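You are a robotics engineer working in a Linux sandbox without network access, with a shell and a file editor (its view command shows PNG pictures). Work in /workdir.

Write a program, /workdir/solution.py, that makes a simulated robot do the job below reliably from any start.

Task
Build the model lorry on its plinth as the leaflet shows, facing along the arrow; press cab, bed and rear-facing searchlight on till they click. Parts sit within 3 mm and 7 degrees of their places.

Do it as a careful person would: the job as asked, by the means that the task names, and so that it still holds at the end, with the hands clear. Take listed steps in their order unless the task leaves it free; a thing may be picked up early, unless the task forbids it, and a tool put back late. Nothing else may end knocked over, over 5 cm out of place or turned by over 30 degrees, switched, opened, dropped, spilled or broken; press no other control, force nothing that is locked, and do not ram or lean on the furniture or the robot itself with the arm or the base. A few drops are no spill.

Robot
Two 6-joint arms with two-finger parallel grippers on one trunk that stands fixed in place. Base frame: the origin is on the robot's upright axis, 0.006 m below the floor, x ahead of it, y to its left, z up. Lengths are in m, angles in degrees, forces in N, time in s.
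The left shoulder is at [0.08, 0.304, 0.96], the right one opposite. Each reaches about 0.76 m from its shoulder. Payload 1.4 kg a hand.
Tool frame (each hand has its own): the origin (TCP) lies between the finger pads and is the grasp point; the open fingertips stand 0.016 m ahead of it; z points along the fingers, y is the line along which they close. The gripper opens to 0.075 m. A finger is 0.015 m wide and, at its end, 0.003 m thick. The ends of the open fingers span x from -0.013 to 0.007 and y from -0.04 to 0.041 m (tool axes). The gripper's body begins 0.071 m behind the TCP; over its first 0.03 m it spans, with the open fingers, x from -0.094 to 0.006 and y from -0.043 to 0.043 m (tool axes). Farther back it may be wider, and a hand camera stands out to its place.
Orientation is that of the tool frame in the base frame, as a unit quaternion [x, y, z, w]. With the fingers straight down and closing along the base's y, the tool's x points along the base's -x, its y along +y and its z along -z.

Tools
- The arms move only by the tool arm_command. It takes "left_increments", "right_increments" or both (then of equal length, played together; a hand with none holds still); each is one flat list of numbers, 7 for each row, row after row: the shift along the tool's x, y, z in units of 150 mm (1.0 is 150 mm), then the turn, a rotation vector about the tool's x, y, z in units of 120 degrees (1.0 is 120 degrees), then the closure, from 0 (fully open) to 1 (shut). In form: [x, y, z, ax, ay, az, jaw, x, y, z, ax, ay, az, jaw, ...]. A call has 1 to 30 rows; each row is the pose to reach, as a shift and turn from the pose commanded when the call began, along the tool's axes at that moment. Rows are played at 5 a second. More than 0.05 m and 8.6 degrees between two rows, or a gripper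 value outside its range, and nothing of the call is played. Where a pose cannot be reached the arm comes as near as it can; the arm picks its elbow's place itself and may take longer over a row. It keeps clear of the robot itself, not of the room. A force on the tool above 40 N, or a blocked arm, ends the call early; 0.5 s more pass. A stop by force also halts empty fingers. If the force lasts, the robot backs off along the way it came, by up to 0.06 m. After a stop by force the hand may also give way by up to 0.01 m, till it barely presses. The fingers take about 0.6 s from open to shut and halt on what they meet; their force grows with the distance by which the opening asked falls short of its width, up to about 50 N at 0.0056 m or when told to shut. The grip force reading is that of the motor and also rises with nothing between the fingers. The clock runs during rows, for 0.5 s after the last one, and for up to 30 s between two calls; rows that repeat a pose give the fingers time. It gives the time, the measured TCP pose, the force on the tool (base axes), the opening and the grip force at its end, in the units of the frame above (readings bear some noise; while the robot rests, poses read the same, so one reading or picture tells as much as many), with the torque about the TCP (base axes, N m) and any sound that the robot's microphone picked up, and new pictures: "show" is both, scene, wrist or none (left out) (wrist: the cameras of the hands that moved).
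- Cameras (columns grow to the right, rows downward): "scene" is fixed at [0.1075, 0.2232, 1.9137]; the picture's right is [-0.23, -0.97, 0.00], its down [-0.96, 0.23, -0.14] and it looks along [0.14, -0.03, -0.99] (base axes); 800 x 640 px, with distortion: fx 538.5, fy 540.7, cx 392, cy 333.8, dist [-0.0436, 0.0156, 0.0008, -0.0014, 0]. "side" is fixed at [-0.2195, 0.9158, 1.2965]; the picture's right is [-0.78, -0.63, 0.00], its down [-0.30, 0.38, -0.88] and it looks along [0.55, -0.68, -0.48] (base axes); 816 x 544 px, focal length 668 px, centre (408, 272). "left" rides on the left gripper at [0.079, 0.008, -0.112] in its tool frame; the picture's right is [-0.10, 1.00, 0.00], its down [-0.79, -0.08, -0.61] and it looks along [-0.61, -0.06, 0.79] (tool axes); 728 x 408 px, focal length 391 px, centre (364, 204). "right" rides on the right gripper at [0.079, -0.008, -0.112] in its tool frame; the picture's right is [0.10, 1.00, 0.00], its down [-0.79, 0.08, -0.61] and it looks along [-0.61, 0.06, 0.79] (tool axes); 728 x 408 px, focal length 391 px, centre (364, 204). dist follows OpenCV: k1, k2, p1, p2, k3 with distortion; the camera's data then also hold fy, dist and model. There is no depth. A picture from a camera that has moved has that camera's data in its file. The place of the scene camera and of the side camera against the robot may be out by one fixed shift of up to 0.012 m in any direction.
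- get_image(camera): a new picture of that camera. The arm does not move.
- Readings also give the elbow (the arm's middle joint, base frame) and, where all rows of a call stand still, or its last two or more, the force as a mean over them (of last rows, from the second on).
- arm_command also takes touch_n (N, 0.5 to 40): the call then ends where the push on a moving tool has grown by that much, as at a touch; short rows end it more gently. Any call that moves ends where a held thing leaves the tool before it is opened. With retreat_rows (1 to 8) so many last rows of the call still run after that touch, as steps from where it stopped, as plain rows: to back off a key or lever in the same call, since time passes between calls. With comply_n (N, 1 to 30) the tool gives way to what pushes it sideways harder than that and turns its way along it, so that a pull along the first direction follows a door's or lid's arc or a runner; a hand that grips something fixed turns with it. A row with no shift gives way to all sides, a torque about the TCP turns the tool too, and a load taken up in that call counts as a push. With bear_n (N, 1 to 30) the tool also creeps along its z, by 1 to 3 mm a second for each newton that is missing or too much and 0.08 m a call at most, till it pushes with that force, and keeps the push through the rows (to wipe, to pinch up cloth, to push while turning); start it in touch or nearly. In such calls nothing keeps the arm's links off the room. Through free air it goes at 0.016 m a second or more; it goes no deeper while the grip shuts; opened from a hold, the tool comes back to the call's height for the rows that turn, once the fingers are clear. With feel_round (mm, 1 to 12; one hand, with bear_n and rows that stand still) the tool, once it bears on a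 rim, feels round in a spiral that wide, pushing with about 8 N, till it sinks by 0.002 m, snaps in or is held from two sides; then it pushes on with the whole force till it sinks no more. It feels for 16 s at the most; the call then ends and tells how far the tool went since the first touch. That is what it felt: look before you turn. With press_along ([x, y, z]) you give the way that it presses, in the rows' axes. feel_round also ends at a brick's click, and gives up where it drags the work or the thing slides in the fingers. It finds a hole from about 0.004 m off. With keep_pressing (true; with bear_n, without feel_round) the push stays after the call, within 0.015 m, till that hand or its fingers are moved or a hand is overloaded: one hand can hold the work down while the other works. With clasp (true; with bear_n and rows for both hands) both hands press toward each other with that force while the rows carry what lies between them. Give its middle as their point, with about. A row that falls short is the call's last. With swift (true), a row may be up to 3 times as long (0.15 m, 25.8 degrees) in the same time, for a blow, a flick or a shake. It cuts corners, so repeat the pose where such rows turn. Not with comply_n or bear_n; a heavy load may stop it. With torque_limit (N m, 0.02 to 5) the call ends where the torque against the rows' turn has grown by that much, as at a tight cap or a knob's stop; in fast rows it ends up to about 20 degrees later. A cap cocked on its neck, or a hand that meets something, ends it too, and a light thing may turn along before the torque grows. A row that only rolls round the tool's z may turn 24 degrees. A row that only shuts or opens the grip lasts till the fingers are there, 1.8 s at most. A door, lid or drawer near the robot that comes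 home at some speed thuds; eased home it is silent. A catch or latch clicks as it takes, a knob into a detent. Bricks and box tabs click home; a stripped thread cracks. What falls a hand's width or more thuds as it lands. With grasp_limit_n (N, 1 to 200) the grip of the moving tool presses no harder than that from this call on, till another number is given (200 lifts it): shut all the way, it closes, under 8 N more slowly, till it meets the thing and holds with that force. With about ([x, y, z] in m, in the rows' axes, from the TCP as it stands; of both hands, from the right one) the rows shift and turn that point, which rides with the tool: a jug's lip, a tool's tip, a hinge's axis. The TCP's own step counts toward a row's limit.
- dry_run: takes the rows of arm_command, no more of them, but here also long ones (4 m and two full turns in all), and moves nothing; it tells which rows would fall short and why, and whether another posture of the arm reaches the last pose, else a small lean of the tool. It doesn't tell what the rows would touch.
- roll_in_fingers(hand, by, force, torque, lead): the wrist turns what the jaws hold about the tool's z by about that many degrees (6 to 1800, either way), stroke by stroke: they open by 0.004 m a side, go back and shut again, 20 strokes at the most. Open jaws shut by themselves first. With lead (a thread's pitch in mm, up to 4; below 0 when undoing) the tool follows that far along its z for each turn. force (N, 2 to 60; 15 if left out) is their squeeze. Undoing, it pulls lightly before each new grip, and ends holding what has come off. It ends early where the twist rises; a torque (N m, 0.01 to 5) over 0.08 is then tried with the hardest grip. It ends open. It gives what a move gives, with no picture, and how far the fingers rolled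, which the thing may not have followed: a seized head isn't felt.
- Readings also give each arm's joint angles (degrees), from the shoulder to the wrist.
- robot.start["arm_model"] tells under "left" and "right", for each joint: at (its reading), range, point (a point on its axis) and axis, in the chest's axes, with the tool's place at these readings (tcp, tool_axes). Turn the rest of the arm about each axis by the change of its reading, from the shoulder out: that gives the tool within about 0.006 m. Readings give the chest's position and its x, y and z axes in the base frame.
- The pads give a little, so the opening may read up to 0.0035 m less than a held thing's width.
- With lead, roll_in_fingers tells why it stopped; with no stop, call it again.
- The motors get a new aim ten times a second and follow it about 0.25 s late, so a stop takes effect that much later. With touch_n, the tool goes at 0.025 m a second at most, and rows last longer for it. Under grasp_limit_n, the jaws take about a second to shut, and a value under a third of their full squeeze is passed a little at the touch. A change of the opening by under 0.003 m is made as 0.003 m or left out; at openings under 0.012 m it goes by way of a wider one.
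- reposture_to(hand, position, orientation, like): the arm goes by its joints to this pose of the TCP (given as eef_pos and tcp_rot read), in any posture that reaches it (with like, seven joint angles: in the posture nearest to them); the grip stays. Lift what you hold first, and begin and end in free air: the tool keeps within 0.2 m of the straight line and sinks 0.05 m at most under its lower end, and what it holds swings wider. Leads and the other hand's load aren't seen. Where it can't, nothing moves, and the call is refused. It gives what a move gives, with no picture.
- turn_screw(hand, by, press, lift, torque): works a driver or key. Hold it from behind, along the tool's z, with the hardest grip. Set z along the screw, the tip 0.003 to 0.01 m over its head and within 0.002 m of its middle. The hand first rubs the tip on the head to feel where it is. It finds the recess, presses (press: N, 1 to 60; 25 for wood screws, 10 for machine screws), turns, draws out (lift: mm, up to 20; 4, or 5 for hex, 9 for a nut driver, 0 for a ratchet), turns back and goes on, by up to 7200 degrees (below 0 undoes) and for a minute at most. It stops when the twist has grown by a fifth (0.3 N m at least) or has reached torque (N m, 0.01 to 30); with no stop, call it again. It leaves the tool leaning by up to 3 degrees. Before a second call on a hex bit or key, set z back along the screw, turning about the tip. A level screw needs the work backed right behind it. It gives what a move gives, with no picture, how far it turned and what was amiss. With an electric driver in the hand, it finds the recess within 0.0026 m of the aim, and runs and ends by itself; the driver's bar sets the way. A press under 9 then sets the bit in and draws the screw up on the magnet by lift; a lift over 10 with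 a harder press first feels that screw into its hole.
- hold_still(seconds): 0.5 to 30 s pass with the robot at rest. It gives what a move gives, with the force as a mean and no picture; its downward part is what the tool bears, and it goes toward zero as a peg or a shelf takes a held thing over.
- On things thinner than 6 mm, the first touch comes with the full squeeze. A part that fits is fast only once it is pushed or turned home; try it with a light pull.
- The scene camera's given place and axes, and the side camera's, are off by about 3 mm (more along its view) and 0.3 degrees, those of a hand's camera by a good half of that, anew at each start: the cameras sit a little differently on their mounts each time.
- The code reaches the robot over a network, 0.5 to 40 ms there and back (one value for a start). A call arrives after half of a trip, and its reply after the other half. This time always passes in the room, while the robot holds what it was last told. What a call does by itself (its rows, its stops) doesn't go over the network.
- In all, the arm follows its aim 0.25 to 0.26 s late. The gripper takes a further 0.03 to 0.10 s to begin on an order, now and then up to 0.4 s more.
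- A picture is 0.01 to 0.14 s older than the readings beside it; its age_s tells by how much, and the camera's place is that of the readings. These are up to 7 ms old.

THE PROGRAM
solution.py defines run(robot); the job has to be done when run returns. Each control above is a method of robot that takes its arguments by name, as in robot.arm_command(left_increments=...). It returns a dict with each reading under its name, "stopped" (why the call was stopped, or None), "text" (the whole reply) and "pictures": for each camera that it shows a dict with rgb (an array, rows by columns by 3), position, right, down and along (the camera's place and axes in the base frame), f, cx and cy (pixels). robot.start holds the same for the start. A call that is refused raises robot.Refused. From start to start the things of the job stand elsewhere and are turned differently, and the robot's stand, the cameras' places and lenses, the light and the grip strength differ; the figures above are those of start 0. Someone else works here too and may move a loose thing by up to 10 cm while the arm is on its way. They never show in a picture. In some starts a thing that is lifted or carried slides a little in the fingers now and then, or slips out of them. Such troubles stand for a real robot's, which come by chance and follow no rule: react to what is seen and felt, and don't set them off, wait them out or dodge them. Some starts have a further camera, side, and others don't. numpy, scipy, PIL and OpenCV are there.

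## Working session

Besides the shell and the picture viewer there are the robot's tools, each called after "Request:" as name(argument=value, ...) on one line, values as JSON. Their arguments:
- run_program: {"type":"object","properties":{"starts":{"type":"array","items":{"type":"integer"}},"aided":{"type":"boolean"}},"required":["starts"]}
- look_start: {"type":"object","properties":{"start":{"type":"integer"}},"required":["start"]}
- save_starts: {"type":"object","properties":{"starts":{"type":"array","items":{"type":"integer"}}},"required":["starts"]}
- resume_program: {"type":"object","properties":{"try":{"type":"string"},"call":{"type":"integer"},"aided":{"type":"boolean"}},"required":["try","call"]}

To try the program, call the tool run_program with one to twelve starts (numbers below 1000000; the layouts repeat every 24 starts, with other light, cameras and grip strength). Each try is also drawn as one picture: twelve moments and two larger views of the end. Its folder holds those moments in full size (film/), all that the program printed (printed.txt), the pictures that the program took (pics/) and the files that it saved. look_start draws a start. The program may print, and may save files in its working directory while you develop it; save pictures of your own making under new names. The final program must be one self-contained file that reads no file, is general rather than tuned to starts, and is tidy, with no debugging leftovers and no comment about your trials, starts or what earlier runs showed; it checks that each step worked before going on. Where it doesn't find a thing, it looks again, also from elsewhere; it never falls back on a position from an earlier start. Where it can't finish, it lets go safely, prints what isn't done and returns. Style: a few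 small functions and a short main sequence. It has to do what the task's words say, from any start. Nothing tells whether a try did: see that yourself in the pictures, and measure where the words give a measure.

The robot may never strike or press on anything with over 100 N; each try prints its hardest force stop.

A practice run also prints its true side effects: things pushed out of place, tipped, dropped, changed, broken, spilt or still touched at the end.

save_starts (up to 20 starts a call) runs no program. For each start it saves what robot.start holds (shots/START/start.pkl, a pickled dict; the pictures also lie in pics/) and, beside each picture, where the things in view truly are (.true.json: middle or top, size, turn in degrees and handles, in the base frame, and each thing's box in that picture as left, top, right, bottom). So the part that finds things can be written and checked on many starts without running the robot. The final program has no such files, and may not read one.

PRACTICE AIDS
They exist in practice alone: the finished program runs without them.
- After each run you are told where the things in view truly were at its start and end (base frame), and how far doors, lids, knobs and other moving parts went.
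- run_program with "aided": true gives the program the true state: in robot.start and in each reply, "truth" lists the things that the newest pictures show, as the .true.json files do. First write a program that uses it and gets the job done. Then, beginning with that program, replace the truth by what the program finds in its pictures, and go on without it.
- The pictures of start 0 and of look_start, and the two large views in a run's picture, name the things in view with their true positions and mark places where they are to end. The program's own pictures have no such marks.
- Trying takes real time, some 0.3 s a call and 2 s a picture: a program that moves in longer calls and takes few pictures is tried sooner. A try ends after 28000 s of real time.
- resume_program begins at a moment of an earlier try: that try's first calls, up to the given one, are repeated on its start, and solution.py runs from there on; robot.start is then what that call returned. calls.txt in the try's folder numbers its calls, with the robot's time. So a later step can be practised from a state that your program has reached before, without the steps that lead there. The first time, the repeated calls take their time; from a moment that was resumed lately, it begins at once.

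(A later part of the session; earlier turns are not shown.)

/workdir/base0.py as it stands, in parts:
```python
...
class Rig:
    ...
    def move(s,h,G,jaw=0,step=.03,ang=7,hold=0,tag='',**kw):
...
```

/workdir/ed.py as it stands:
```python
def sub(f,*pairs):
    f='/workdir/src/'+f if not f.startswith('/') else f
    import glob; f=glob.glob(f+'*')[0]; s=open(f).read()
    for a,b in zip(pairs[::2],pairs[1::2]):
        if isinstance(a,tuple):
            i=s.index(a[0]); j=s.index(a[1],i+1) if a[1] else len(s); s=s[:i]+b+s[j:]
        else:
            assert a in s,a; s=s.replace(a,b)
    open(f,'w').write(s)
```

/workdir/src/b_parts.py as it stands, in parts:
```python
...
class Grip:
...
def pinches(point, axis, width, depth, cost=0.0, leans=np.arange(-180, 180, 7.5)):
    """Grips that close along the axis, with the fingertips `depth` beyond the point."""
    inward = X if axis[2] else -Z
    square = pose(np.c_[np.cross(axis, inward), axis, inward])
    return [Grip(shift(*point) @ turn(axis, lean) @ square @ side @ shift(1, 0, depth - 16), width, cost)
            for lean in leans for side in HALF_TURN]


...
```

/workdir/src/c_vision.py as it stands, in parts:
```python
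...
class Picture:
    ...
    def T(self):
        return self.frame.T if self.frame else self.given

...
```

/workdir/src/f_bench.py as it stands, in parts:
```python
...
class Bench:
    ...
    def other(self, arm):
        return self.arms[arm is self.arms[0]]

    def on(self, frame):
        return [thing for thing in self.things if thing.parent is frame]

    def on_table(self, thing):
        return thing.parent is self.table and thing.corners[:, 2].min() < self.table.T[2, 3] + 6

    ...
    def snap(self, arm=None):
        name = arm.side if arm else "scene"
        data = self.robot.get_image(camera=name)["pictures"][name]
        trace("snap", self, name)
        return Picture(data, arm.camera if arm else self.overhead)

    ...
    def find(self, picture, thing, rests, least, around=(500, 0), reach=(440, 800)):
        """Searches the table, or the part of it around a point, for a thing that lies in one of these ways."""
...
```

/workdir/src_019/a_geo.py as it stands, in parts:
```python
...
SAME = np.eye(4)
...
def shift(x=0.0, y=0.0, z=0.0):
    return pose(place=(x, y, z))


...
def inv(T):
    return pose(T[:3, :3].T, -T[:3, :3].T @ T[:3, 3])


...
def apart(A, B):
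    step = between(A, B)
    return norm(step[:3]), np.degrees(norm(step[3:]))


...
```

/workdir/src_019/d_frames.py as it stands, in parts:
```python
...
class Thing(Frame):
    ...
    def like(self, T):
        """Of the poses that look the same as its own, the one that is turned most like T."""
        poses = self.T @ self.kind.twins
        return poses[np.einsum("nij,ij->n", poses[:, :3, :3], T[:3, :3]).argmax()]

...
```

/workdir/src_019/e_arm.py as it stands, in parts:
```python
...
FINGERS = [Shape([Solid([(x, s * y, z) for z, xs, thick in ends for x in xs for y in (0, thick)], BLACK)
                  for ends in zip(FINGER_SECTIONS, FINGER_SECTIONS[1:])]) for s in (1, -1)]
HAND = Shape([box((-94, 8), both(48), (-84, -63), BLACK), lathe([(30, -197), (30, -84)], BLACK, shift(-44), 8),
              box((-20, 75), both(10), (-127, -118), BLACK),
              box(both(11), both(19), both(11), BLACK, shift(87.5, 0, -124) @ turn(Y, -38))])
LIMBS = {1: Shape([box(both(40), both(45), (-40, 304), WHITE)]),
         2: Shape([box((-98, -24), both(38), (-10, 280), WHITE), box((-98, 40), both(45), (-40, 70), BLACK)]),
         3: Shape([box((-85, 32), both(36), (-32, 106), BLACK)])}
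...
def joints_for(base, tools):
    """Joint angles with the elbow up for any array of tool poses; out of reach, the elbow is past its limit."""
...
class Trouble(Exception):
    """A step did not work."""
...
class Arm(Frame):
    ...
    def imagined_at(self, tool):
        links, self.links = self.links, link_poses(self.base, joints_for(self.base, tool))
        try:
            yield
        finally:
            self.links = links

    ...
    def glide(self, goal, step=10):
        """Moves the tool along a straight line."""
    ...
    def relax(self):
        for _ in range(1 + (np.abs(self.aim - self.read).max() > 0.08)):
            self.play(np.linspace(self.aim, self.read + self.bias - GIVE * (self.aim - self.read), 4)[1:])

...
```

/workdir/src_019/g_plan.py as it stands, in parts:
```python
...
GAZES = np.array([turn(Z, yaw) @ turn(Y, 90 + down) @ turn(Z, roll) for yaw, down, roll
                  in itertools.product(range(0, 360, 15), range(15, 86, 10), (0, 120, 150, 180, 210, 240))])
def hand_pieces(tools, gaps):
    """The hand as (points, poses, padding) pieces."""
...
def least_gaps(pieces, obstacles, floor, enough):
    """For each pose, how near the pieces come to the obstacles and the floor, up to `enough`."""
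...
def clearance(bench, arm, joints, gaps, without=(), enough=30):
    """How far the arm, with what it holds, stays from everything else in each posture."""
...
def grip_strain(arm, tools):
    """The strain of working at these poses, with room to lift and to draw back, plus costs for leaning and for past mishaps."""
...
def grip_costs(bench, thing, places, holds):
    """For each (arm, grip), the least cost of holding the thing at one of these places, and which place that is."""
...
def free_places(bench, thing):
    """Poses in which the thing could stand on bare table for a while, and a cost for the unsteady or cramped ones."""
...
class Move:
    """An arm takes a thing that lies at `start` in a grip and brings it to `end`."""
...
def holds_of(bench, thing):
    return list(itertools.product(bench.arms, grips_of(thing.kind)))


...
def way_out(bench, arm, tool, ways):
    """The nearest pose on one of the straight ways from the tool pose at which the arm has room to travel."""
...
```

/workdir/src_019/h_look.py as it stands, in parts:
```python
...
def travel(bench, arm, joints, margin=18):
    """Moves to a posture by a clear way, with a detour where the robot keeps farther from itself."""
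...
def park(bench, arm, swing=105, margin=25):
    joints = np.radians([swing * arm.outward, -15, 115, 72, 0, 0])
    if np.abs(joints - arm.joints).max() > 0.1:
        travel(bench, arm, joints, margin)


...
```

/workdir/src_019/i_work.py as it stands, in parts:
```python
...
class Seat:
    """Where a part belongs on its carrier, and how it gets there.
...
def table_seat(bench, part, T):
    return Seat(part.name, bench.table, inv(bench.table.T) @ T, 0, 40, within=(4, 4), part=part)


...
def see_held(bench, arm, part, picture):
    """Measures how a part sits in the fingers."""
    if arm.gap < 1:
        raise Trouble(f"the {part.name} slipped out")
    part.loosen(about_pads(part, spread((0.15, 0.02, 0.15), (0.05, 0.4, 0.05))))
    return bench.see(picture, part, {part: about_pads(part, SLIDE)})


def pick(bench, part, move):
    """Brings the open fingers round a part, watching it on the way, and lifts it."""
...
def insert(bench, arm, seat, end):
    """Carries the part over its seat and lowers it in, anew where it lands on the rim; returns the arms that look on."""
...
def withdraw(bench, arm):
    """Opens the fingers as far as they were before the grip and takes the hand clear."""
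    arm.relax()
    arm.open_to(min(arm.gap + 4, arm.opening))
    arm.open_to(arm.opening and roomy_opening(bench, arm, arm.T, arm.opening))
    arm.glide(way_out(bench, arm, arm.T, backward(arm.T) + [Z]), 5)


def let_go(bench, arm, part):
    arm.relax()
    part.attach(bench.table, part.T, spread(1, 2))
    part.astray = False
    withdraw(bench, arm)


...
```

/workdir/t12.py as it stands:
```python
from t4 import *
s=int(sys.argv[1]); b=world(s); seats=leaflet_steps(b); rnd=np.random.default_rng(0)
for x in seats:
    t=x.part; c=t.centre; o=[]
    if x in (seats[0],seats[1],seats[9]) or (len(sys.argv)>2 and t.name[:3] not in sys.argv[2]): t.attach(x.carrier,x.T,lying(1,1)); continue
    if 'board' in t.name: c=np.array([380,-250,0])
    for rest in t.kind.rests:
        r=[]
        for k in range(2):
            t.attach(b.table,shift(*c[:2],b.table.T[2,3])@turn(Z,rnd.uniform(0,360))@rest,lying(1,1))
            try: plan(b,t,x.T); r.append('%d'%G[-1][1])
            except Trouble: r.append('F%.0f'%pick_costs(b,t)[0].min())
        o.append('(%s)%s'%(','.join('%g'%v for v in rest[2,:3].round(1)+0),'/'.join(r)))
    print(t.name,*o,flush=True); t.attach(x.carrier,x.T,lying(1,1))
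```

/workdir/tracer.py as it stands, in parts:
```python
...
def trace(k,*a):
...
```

```bash
cd /workdir && cat > /tmp/e.py <<'E'
from ed import sub
sub('h_','''        if not thing.parent and not bench.find(picture, thing, [thing.rest], 0.2) and not first:
            bench.find(picture, thing, thing.kind.rests, 0.2)
''','''        if not thing.parent:
            bench.find(picture, thing, thing.kind.rests if thing.astray else [thing.rest], 0.15)
''','0.2 + max(score, 0)','0.16 + max(score, 0)',
'''    if not bench.on_table(thing):
        return bench.see''','''    if not bench.on_table(thing) and not thing.astray:
        return bench.see''')
sub('e_','''    def imagined_at(self, tool):
        links, self.links = self.links, link_poses(self.base, joints_for(self.base, tool))
        try:
            yield
        finally:
            self.links = links
''','''    def imagined_at(self, tool, gap):
        kept, self.links, self.gap = (self.links, self.gap), link_poses(self.base, joints_for(self.base, tool)), gap
        try:
            yield
        finally:
            self.links, self.gap = kept
''',('        fingers = [(finger, self.T','    def play'),'''        return hand_bodies(self.T, self.gap) + [(shape, self.links[k]) for k, shape in LIMBS.items()]

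''','def link_poses(base, joints):','''def hand_bodies(tool, gap):
    return [(finger, tool @ shift(0, s * gap / 2)) for finger, s in zip(FINGERS, (1, -1))] + [(HAND, tool)]


def link_poses(base, joints):''')
sub('h_','arm.imagined_at(tool)','arm.imagined_at(tool, arm.gap)')
sub('b_','pinches((0, 0, 0), Z, 28, 1, 1)','pinches((length / 2 - 12, 0, 0), Z, 28, 1, 1)\n    grips += pinches((length / 2 - 12, 0, 0), Z, 28, -0.7, 2, [s * lean for s in (1, -1) for lean in (66, 74, 106, 114)])')
sub('g_','''brings it to `end`."""

    def __init__(self, hold, start, end, final):
        (self.arm, self.grip), self.start, self.end, self.final = hold, start, end, final
''','''brings it to `end`; `offer` is a move that holds it out at `start`."""

    def __init__(self, hold, start, end, final, offer=None):
        (self.arm, self.grip), self.start, self.end, self.final, self.offer = hold, start, end, final, offer
''',('    if not np.isfinite(bound):','def plan_shift'),'''    if np.isfinite(bound):
        trace("plan", thing, bound, [(holds[direct], ends[direct])])
        return Move(holds[direct], starts[direct], ends[direct], True)
    for _, g, t, given, taken in sorted(handovers(bench, thing, first, last), key=lambda option: option[0])[:60]:
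        if can_meet(bench, thing, holds[g], given, holds[t], taken):
            trace("plan", thing, _, [(holds[g], given @ inv(holds[g][1].tool)), (holds[t], taken @ inv(holds[t][1].tool)), (holds[t], ends[t])])
            offer = Move(holds[g], starts[g], given @ inv(holds[g][1].tool), False)
            return Move(holds[t], taken @ inv(holds[t][1].tool), ends[t], True, offer)
    for arm in bench.arms:
        arm.caution *= 0.75
    raise Trouble(f"no way to bring the {thing.name} to its place")


def handovers(bench, thing, first, last):
    """Ways to pass a thing from hand to hand: their cost, the numbers of the two holds, and the two tool poses."""
    holds, twins = holds_of(bench, thing), thing.kind.twins[::len(thing.kind.twins) // 8 + 1]
    tools, openings = np.array([grip.tool for _, grip in holds]), np.array([grip.opening for _, grip in holds])
    air = np.concatenate([shift(x, y, 190 + bench.table.T[2, 3]) @ GAZES for x in (330, 420) for y in (-90, 0, 90)])
    for giver in bench.arms:
        own, effort = np.array([arm is giver for arm, _ in holds]), grip_strain(giver, air)
        easy, takers = np.argsort(effort)[:1200], np.repeat(np.nonzero(~own & np.isfinite(last))[0], len(twins))
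        for g in sorted(np.nonzero(own & np.isfinite(first))[0], key=first.item)[:16] if len(takers) else ():
            takes, hand = inv(tools[g]) @ np.resize(twins, (len(takers), 4, 4)) @ tools[takers], hand_bodies(SAME, holds[g][1].width + 4)
            room = np.min([least_gaps(hand_pieces(takes, openings[takers] - less), hand, -np.inf, 15) for less in (0, 13)], 0)
            costs = first[g] + last[takers] + np.where(room > 3, 60 / np.maximum(room, 3), np.inf)
            for t in np.argsort(costs)[:min(np.isfinite(costs).sum(), 6)]:
                total = costs[t] + effort[easy] + grip_strain(bench.other(giver), air[easy] @ takes[t])
                if np.isfinite(total.min()):
                    yield total.min(), g, takers[t], air[easy][total.argmin()], air[easy][total.argmin()] @ takes[t]


def can_meet(bench, thing, giving, given, taking, taken):
    """Whether two holds have room at these tool poses, with both arms in place."""
    (giver, grip), (taker, other_grip) = giving, taking
    with giver.imagined_at(given, grip.width):
        return (clearance(bench, giver, joints_for(giver.base, given[None]), grip.width, [thing, taker])[0] > 25
                and clearance(bench, taker, joints_for(taker.base, taken[None]), other_grip.opening, [thing])[0] > 2)


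''')
sub('i_','''    """Brings the open fingers round a part, watching it on the way, and lifts it."""
    arm, hold = move.arm, inv(part.T) @ move.start @ move.grip.tool
    park(bench, bench.other(arm))
''','''    """Takes a part from where it lies, or by way of the other hand."""
    arm = move.arm
    if move.offer:
        pick(bench, part, move.offer)
        travel(bench, move.offer.arm, joints_for(move.offer.arm.base, move.offer.end @ move.offer.grip.tool))
        grasp(bench, part, move, part.like(move.start))
        withdraw(bench, move.offer.arm)
        park(bench, move.offer.arm)
    else:
        park(bench, bench.other(arm))
        grasp(bench, part, move, move.start)
        arm.glide(way_out(bench, arm, arm.T, [Z]), 5)
    see_held(bench, arm, part, bench.snap(arm))


def grasp(bench, part, move, start):
    """Brings the open fingers round a part, watching it on the way, and shuts them."""
    arm, hold = move.arm, inv(part.T) @ start @ move.grip.tool
''','''    arm.glide(way_out(bench, arm, arm.T, [Z]), 5)
    see_held(bench, arm, part, bench.snap(arm))


def see_carrier''','''

def see_carrier''',
('    """Puts a held part down: a board','def free_hands'),'''    """Puts a held part down: a board in its slot if the grip allows, anything else on bare table."""
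    hold = arm, Grip(inv(part.local), arm.gap, 0)
    arm.glide(way_out(bench, arm, arm.T, [Z]), 5)
    park(bench, bench.other(arm))
    slot = [Seat(part.name, bench.block, bench.slots[part], 9.3, 30, -14, (3, 0.7), part=part)] if part in bench.slots else []
    for seats in filter(None, (slot, [table_seat(bench, part, T) for T, cost in zip(*free_places(bench, part)) if cost < 4])):
        places = np.array([seat.T for seat in seats])[:, None] @ part.kind.twins
        (cost,), (end,) = grip_costs(bench, part, places.reshape(-1, 4, 4), [hold])
        if np.isfinite(cost):
            insert(bench, arm, min(seats, key=lambda seat: min(sum(apart(seat.T @ twin, end)) for twin in part.kind.twins)), end)
            return let_go(bench, arm, part)
    raise Trouble(f"no place to put the {part.name} down")


''','''    for arm in bench.arms:
        for part in bench.on(arm):
            arm.relax()''','''    for arm in sorted(bench.arms, key=lambda arm: len(bench.on(arm))):
        for part in bench.on(arm):
            arm.relax()''')
E
PYTHONPATH=. python3 /tmp/e.py; sed -i "s/try: plan(b,t,x.T); r.append('%d'%G\[-1\]\[1\])/try: m=plan(b,t,x.T); r.append('%d'%G[-1][1]+'h'*bool(m.offer))/; s/^        for k in range(2):/        for k in range(2):\n            for a in b.arms: a.caution=1; a.read=a.aim=a.taken_up=np.radians([105*a.outward,-15,115,72,0,0]); a.correct(np.zeros(len(b.belief.cov)))/" t12.py; (time python3 t12.py 5 > /tmp/a.txt 2>&1 & python3 t12.py 16 > /tmp/b.txt 2>&1; wait; cat /tmp/a.txt /tmp/b.txt)
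```

```text
axle (0,0,1)9/9 (0,1,0)Finf/Finf
chassis (0,0,1)11/11 (0,0,-1)F2/F2
bonnet (0,0,1)5/5 (1,0,0)18/18 (0,1,0)8/8 (0,0,-1)24/24
radiator (0,0,1)7/16 (1,0,0)28/28 (-1,0,0.1)12/12 (0,0,-1)33/33
cab (-1,0,0.1)10/16 (0,0,1)4/4 (1,0,0)18/18 (0,1,0)24/12 (0,-1,0)22/25 (0,0,-1)34/34
bed (0,0,1)5/4 (0.2,0,-1)30h/33 (-1,0,0)Finf/9 (0,1,0)Finf/Finf (0,-1,0)Finf/Finf
spare wheel (0,0,1)5/5 (1,0,0)14/14
side board (0,1,0)21h/22h (0,0,1)3/3
tail board (0,1,0)28h/31h (0,0,1)4/4
searchlight (-1,0,0.1)19/19 (0,0,1)13/4 (1,0,0.3)15/F2 (0.8,0,-0.6)F2/28h (0,1,0.1)40h/28h (0,-1,0.1)29h/28h (0.7,0.7,0.1)Finf/Finf (0.7,-0.7,0.1)Finf/Finf
axle (0,0,1)6/5 (0,1,0)8/8
chassis (0,0,1)14/14 (0,0,-1)F2/F2
bonnet (0,0,1)7/6 (1,0,0)10/9 (0,1,0)16/11 (0,0,-1)23/23
radiator (0,0,1)10/16 (1,0,0)27/Finf (-1,0,0.1)Finf/31h (0,0,-1)32/34
cab (-1,0,0.1)8/14 (0,0,1)7/7 (1,0,0)20/20 (0,1,0)23/12 (0,-1,0)26/27 (0,0,-1)32/26
bed (0,0,1)4/4 (0.2,0,-1)27h/33 (-1,0,0)22/9 (0,1,0)Finf/Finf (0,-1,0)Finf/Finf
spare wheel (0,0,1)7/7 (1,0,0)16/25
side board (0,1,0)20h/20h (0,0,1)3/3
tail board (0,1,0)27h/27h (0,0,1)5/5
searchlight (-1,0,0.1)9/19 (0,0,1)13/5 (1,0,0.3)16/F2 (0.8,0,-0.6)30h/F2 (0,1,0.1)27h/23h (0,-1,0.1)24h/24h (0.7,0.7,0.1)Finf/Finf (0.7,-0.7,0.1)Finf/Finf
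real	0m54.249s
user	0m51.973s
sys	0m1.525s
```

```bash
cd /workdir && wc -l src/*.py && cat build.py && cat ed.py
```

```text
   209 src/a_geo.py
   166 src/b_parts.py
   316 src/c_vision.py
   104 src/d_frames.py
   285 src/e_arm.py
   107 src/f_bench.py
   335 src/g_plan.py
   161 src/h_look.py
   441 src/i_work.py
    11 src/z_main.py
  2135 total
import glob,sys,re
# build.py [experiment.py | final]
src=''.join(open(f).read() for f in sorted(glob.glob('/workdir/src/[a-z]_*.py')))
arg=sys.argv[1] if len(sys.argv)>1 else ''
if arg=='final': src=re.sub(r'^ *trace\(.*\n','',src,flags=re.M).rstrip()+'\n'
else: src+='\n\n'+(open(arg).read() if arg else '')+'\n\n'+open('/workdir/tracer.py').read()
compile(src,'s','exec'); open('/workdir/solution.py','w').write(src); print(src.count('\n'),'lines')
def sub(f,*pairs):
    f='/workdir/src/'+f if not f.startswith('/') else f
    import glob; f=glob.glob(f+'*')[0]; s=open(f).read()
    for a,b in zip(pairs[::2],pairs[1::2]):
        if isinstance(a,tuple):
            i=s.index(a[0]); j=s.index(a[1],i+1) if a[1] else len(s); s=s[:i]+b+s[j:]
        else:
            assert a in s,a; s=s.replace(a,b)
    open(f,'w').write(s)
```

```bash
cd /workdir && cat src/h_look.py src/z_main.py
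```

```text
# ---------------------------------------------------------------- moving about and looking

def travel(bench, arm, joints, margin=18):
    """Moves to a posture by a clear way, with a detour where the robot keeps farther from itself."""
    if np.abs(joints - arm.joints).max() < 0.01:
        return None
    for first_attempt in (0, 6, 12, 18):
        with contextlib.suppress(Barred):
            return arm.follow(route(bench, arm, joints, margin, first_attempt)[::-2][::-1])
    raise Trouble(f"the {arm.side} arm would not get there")


def park(bench, arm, swing=105, margin=25):
    joints = np.radians([swing * arm.outward, -15, 115, 72, 0, 0])
    if np.abs(joints - arm.joints).max() > 0.1:
        travel(bench, arm, joints, margin)


def survey(bench):
    """Checks from overhead that the loose things are still in their places, and finds those that are not."""
    first = bench.ground is None
    for arm in bench.arms:
        park(bench, arm, margin=50 if first else 25)
    picture = bench.snap()
    for thing in bench.things[0 if first else 3:]:
        if not thing.parent:
            bench.find(picture, thing, thing.kind.rests if thing.astray else [thing.rest], 0.15)
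    for thing in bench.things[3:]:
        if bench.on_table(thing):
            score = Search(picture, *bench.group(thing)).climb(thing.T, lying(4, 3), 60)[1]
            if score < 0.1:
                trace("gone", thing.name, score)
                bench.find(picture, thing, [thing.rest], 0.16 + max(score, 0))


def look_at(bench, points, distance, margin=20, without=()):
    """Takes a picture of the points with the nearer hand's camera; returns that arm and the picture."""
    arm = min(bench.arms, key=lambda arm: norm(arm.base - points.mean(0)))
    park(bench, bench.other(arm))
    arm.open_to(WIDEST)
    unlike = [joints_for(arm.base, T) for T in arm.mishaps]
    postures = viewpoints(bench, arm, points, distance, lambda ahead: 6 * np.abs(ahead[:, 2] + 0.8), margin, without, unlike)
    if not len(postures):
        raise Trouble("no hand gets a view")
    travel(bench, arm, postures[0], margin)
    return arm, bench.snap(arm)


def hunt(bench, thing):
    """Looks for a lost thing with the hands' cameras, from where it was last known outward."""
    spots = np.array(list(itertools.product(range(280, 800, 190), range(-570, 600, 190), [1])))
    spots = sorted(spots[(bench.ground @ spots.T).max(0) < 90, :2], key=lambda spot: norm(spot - thing.centre[:2]))
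    for spot in spots:
        with contextlib.suppress(Trouble):
            _, picture = look_at(bench, np.array([[*spot, bench.table.T[2, 3]]]), 300, 75)
            if bench.find(picture, thing, thing.kind.rests, 0.3, spot, 130):
                return
    raise Trouble(f"the {thing.name} is not to be found")


def recognise(bench, picture, thing):
    """Whether a thing shows at its place or, pushed or fallen over, near it."""
    if not bench.on_table(thing) and not thing.astray:
        return bench.see(picture, thing)
    before, centre = thing.T, thing.centre
    for rests, least, reach in (([thing.rest], 0.3, 30), (thing.kind.rests, 0.17, 70))[thing.astray:]:
        if bench.find(picture, thing, rests, least, centre, reach):
            unmoved = max(apart(before, thing.like(before))) < 13
            if bench.see(picture, thing, least=0.3 if unmoved else 0.42):
                return True
    return False


def see_boards(bench, picture):
    """Measures the boards in the block, which stand upright or lean to one side; returns those that show."""
    for board_ in bench.on(bench.block):
        board_.attach(bench.block, bench.block.T @ bench.slots[board_], SLOT_PLAY)
        (members, others), cov = bench.group(board_), bench.belief.relative(board_, picture.frame)[1]
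        lean = max((0, -11, 11), key=lambda lean: Fit(picture, members, board_.T @ rocked(lean), cov, others).score)
        board_.local = board_.local @ rocked(lean)
    return [board_ for board_ in bench.on(bench.block) if bench.see(picture, board_)]


def inspect(bench, thing):
    """Measures a thing with a hand's camera, and returns that arm."""
    target = bench.block if thing.parent is bench.block else thing
    if not target.parent:
        hunt(bench, target)
    for _ in range(2):
        points = apply(target.T, skin_of(target.kind)[::4])
        arm, picture = look_at(bench, points, 190 + target.shape.hull.radius / 2, without=[target])
        shown = [target] if recognise(bench, picture, target) else []
        shown += see_boards(bench, picture) if bench.block in shown else []
        if thing in shown:
            return arm
        arm.mishaps.append(arm.T)
    missing = thing if shown else target
    missing.missed_at.append(points.mean(0))
    if missing is target or len(missing.missed_at) > 1:
        missing.lose()
    raise Trouble(f"the {missing.name} is not where it was")


def blur(bench, picture, things, pivot):
    """How uncertain a picture would leave the poses of things against one another, as a step about the pivot."""
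    cov = 0
    for thing in things:
        members, others = bench.group(thing)
        edges = Edges(picture, members, thing.T, others, 250)
        J = edges.motion @ lever(thing.T[:3, 3] - pivot)
        cov += np.linalg.inv((J.T * edges.worth ** 2) @ J + np.linalg.inv(spread(1.5, 0.5)))
    return cov


def post_watcher(bench, arm, tool, things, pivot):
    """Brings the other hand's camera to where it adds most to the arm's own view from a tool pose; returns who looks."""
    other = bench.other(arm)
    with arm.imagined_at(tool, arm.gap):
        own = arm.lens.taken_from(arm.camera.T)
        known, ray = np.linalg.inv(blur(bench, own, things, pivot)), (pivot - own.eye) / norm(pivot - own.eye)
        postures = viewpoints(bench, other, apply(things[0].T, skin_of(things[0].kind)[::3]), 175 + things[0].shape.hull.radius / 2,
                              lambda ahead: 4 * np.abs(ahead[:, 2] + 0.55) + 3 * np.abs(ahead @ ray), 30, things[:1])[:20]
        views = [other.lens.taken_from(T @ other.camera.local) for T in link_poses(other.base, postures)[-1]]
        left = [np.linalg.inv(known + np.linalg.inv(blur(bench, view, things, pivot))).diagonal() @ (1, 1, 0.3, 0, 0, 900) * (1 + 0.05 * rank)
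                for rank, view in enumerate(views)]
    for posture in postures[np.argsort(left)]:
        if clearance(bench, other, posture[None], WIDEST)[0] > 22:
            other.open_to(WIDEST)
            travel(bench, other, posture, 22)
            return [arm, other]
    return [arm]


def calibrate(bench, arm):
    """Learns the arm's errors by looking at the plinth in postures that differ from one another."""
    base, used = bench["plinth"], []
    for distance in (330, 280, 240, 240, 240, 280, 280, 280):
        margin = 55 if len(used) < 2 else 30
        postures = viewpoints(bench, arm, apply(base.T, skin_of(base.kind)[::20] * (1, 1, 0)), distance,
                              lambda ahead: 3 * np.abs(ahead[:, 2] + 0.8), margin, unlike=used)
        travel(bench, arm, postures[0], margin)
        if bench.see(bench.snap(arm), base, {arm: 2 * ARM_DOUBT}, 0.65):
            used.append(arm.joints)
        if len(used) == 5:
            break
    trace("calibrated", arm.side, np.degrees(arm.errors[:6]), arm.errors[12:] * DEG, bench.table.T[2, 3], base.T[:3, 3])


def get_ready(bench):
    """Finds the things, and learns the errors of both arms."""
    survey(bench)
    if not bench["plinth"].parent:
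        raise Trouble("the plinth is not to be found")
    corners = np.concatenate([thing.corners for thing in bench.on(bench.table)])
    bench.ground = ConvexHull(corners[:, :2]).equations
    for arm in bench.arms:
        calibrate(bench, arm)
        park(bench, arm)
    return True


def run(robot):
    bench = Bench(robot)
    if persist(bench, get_ready, tries=3):
        seats = leaflet_steps(bench)
        clear_plinth(bench, seats)
        build(bench, seats)
        undone = [seat.name for seat in seats if not seat.done]
    else:
        undone = ["the whole lorry"]
    clear_hands(bench)
    print("Not done: " + ", ".join(undone) if undone else "The lorry is built.")
```

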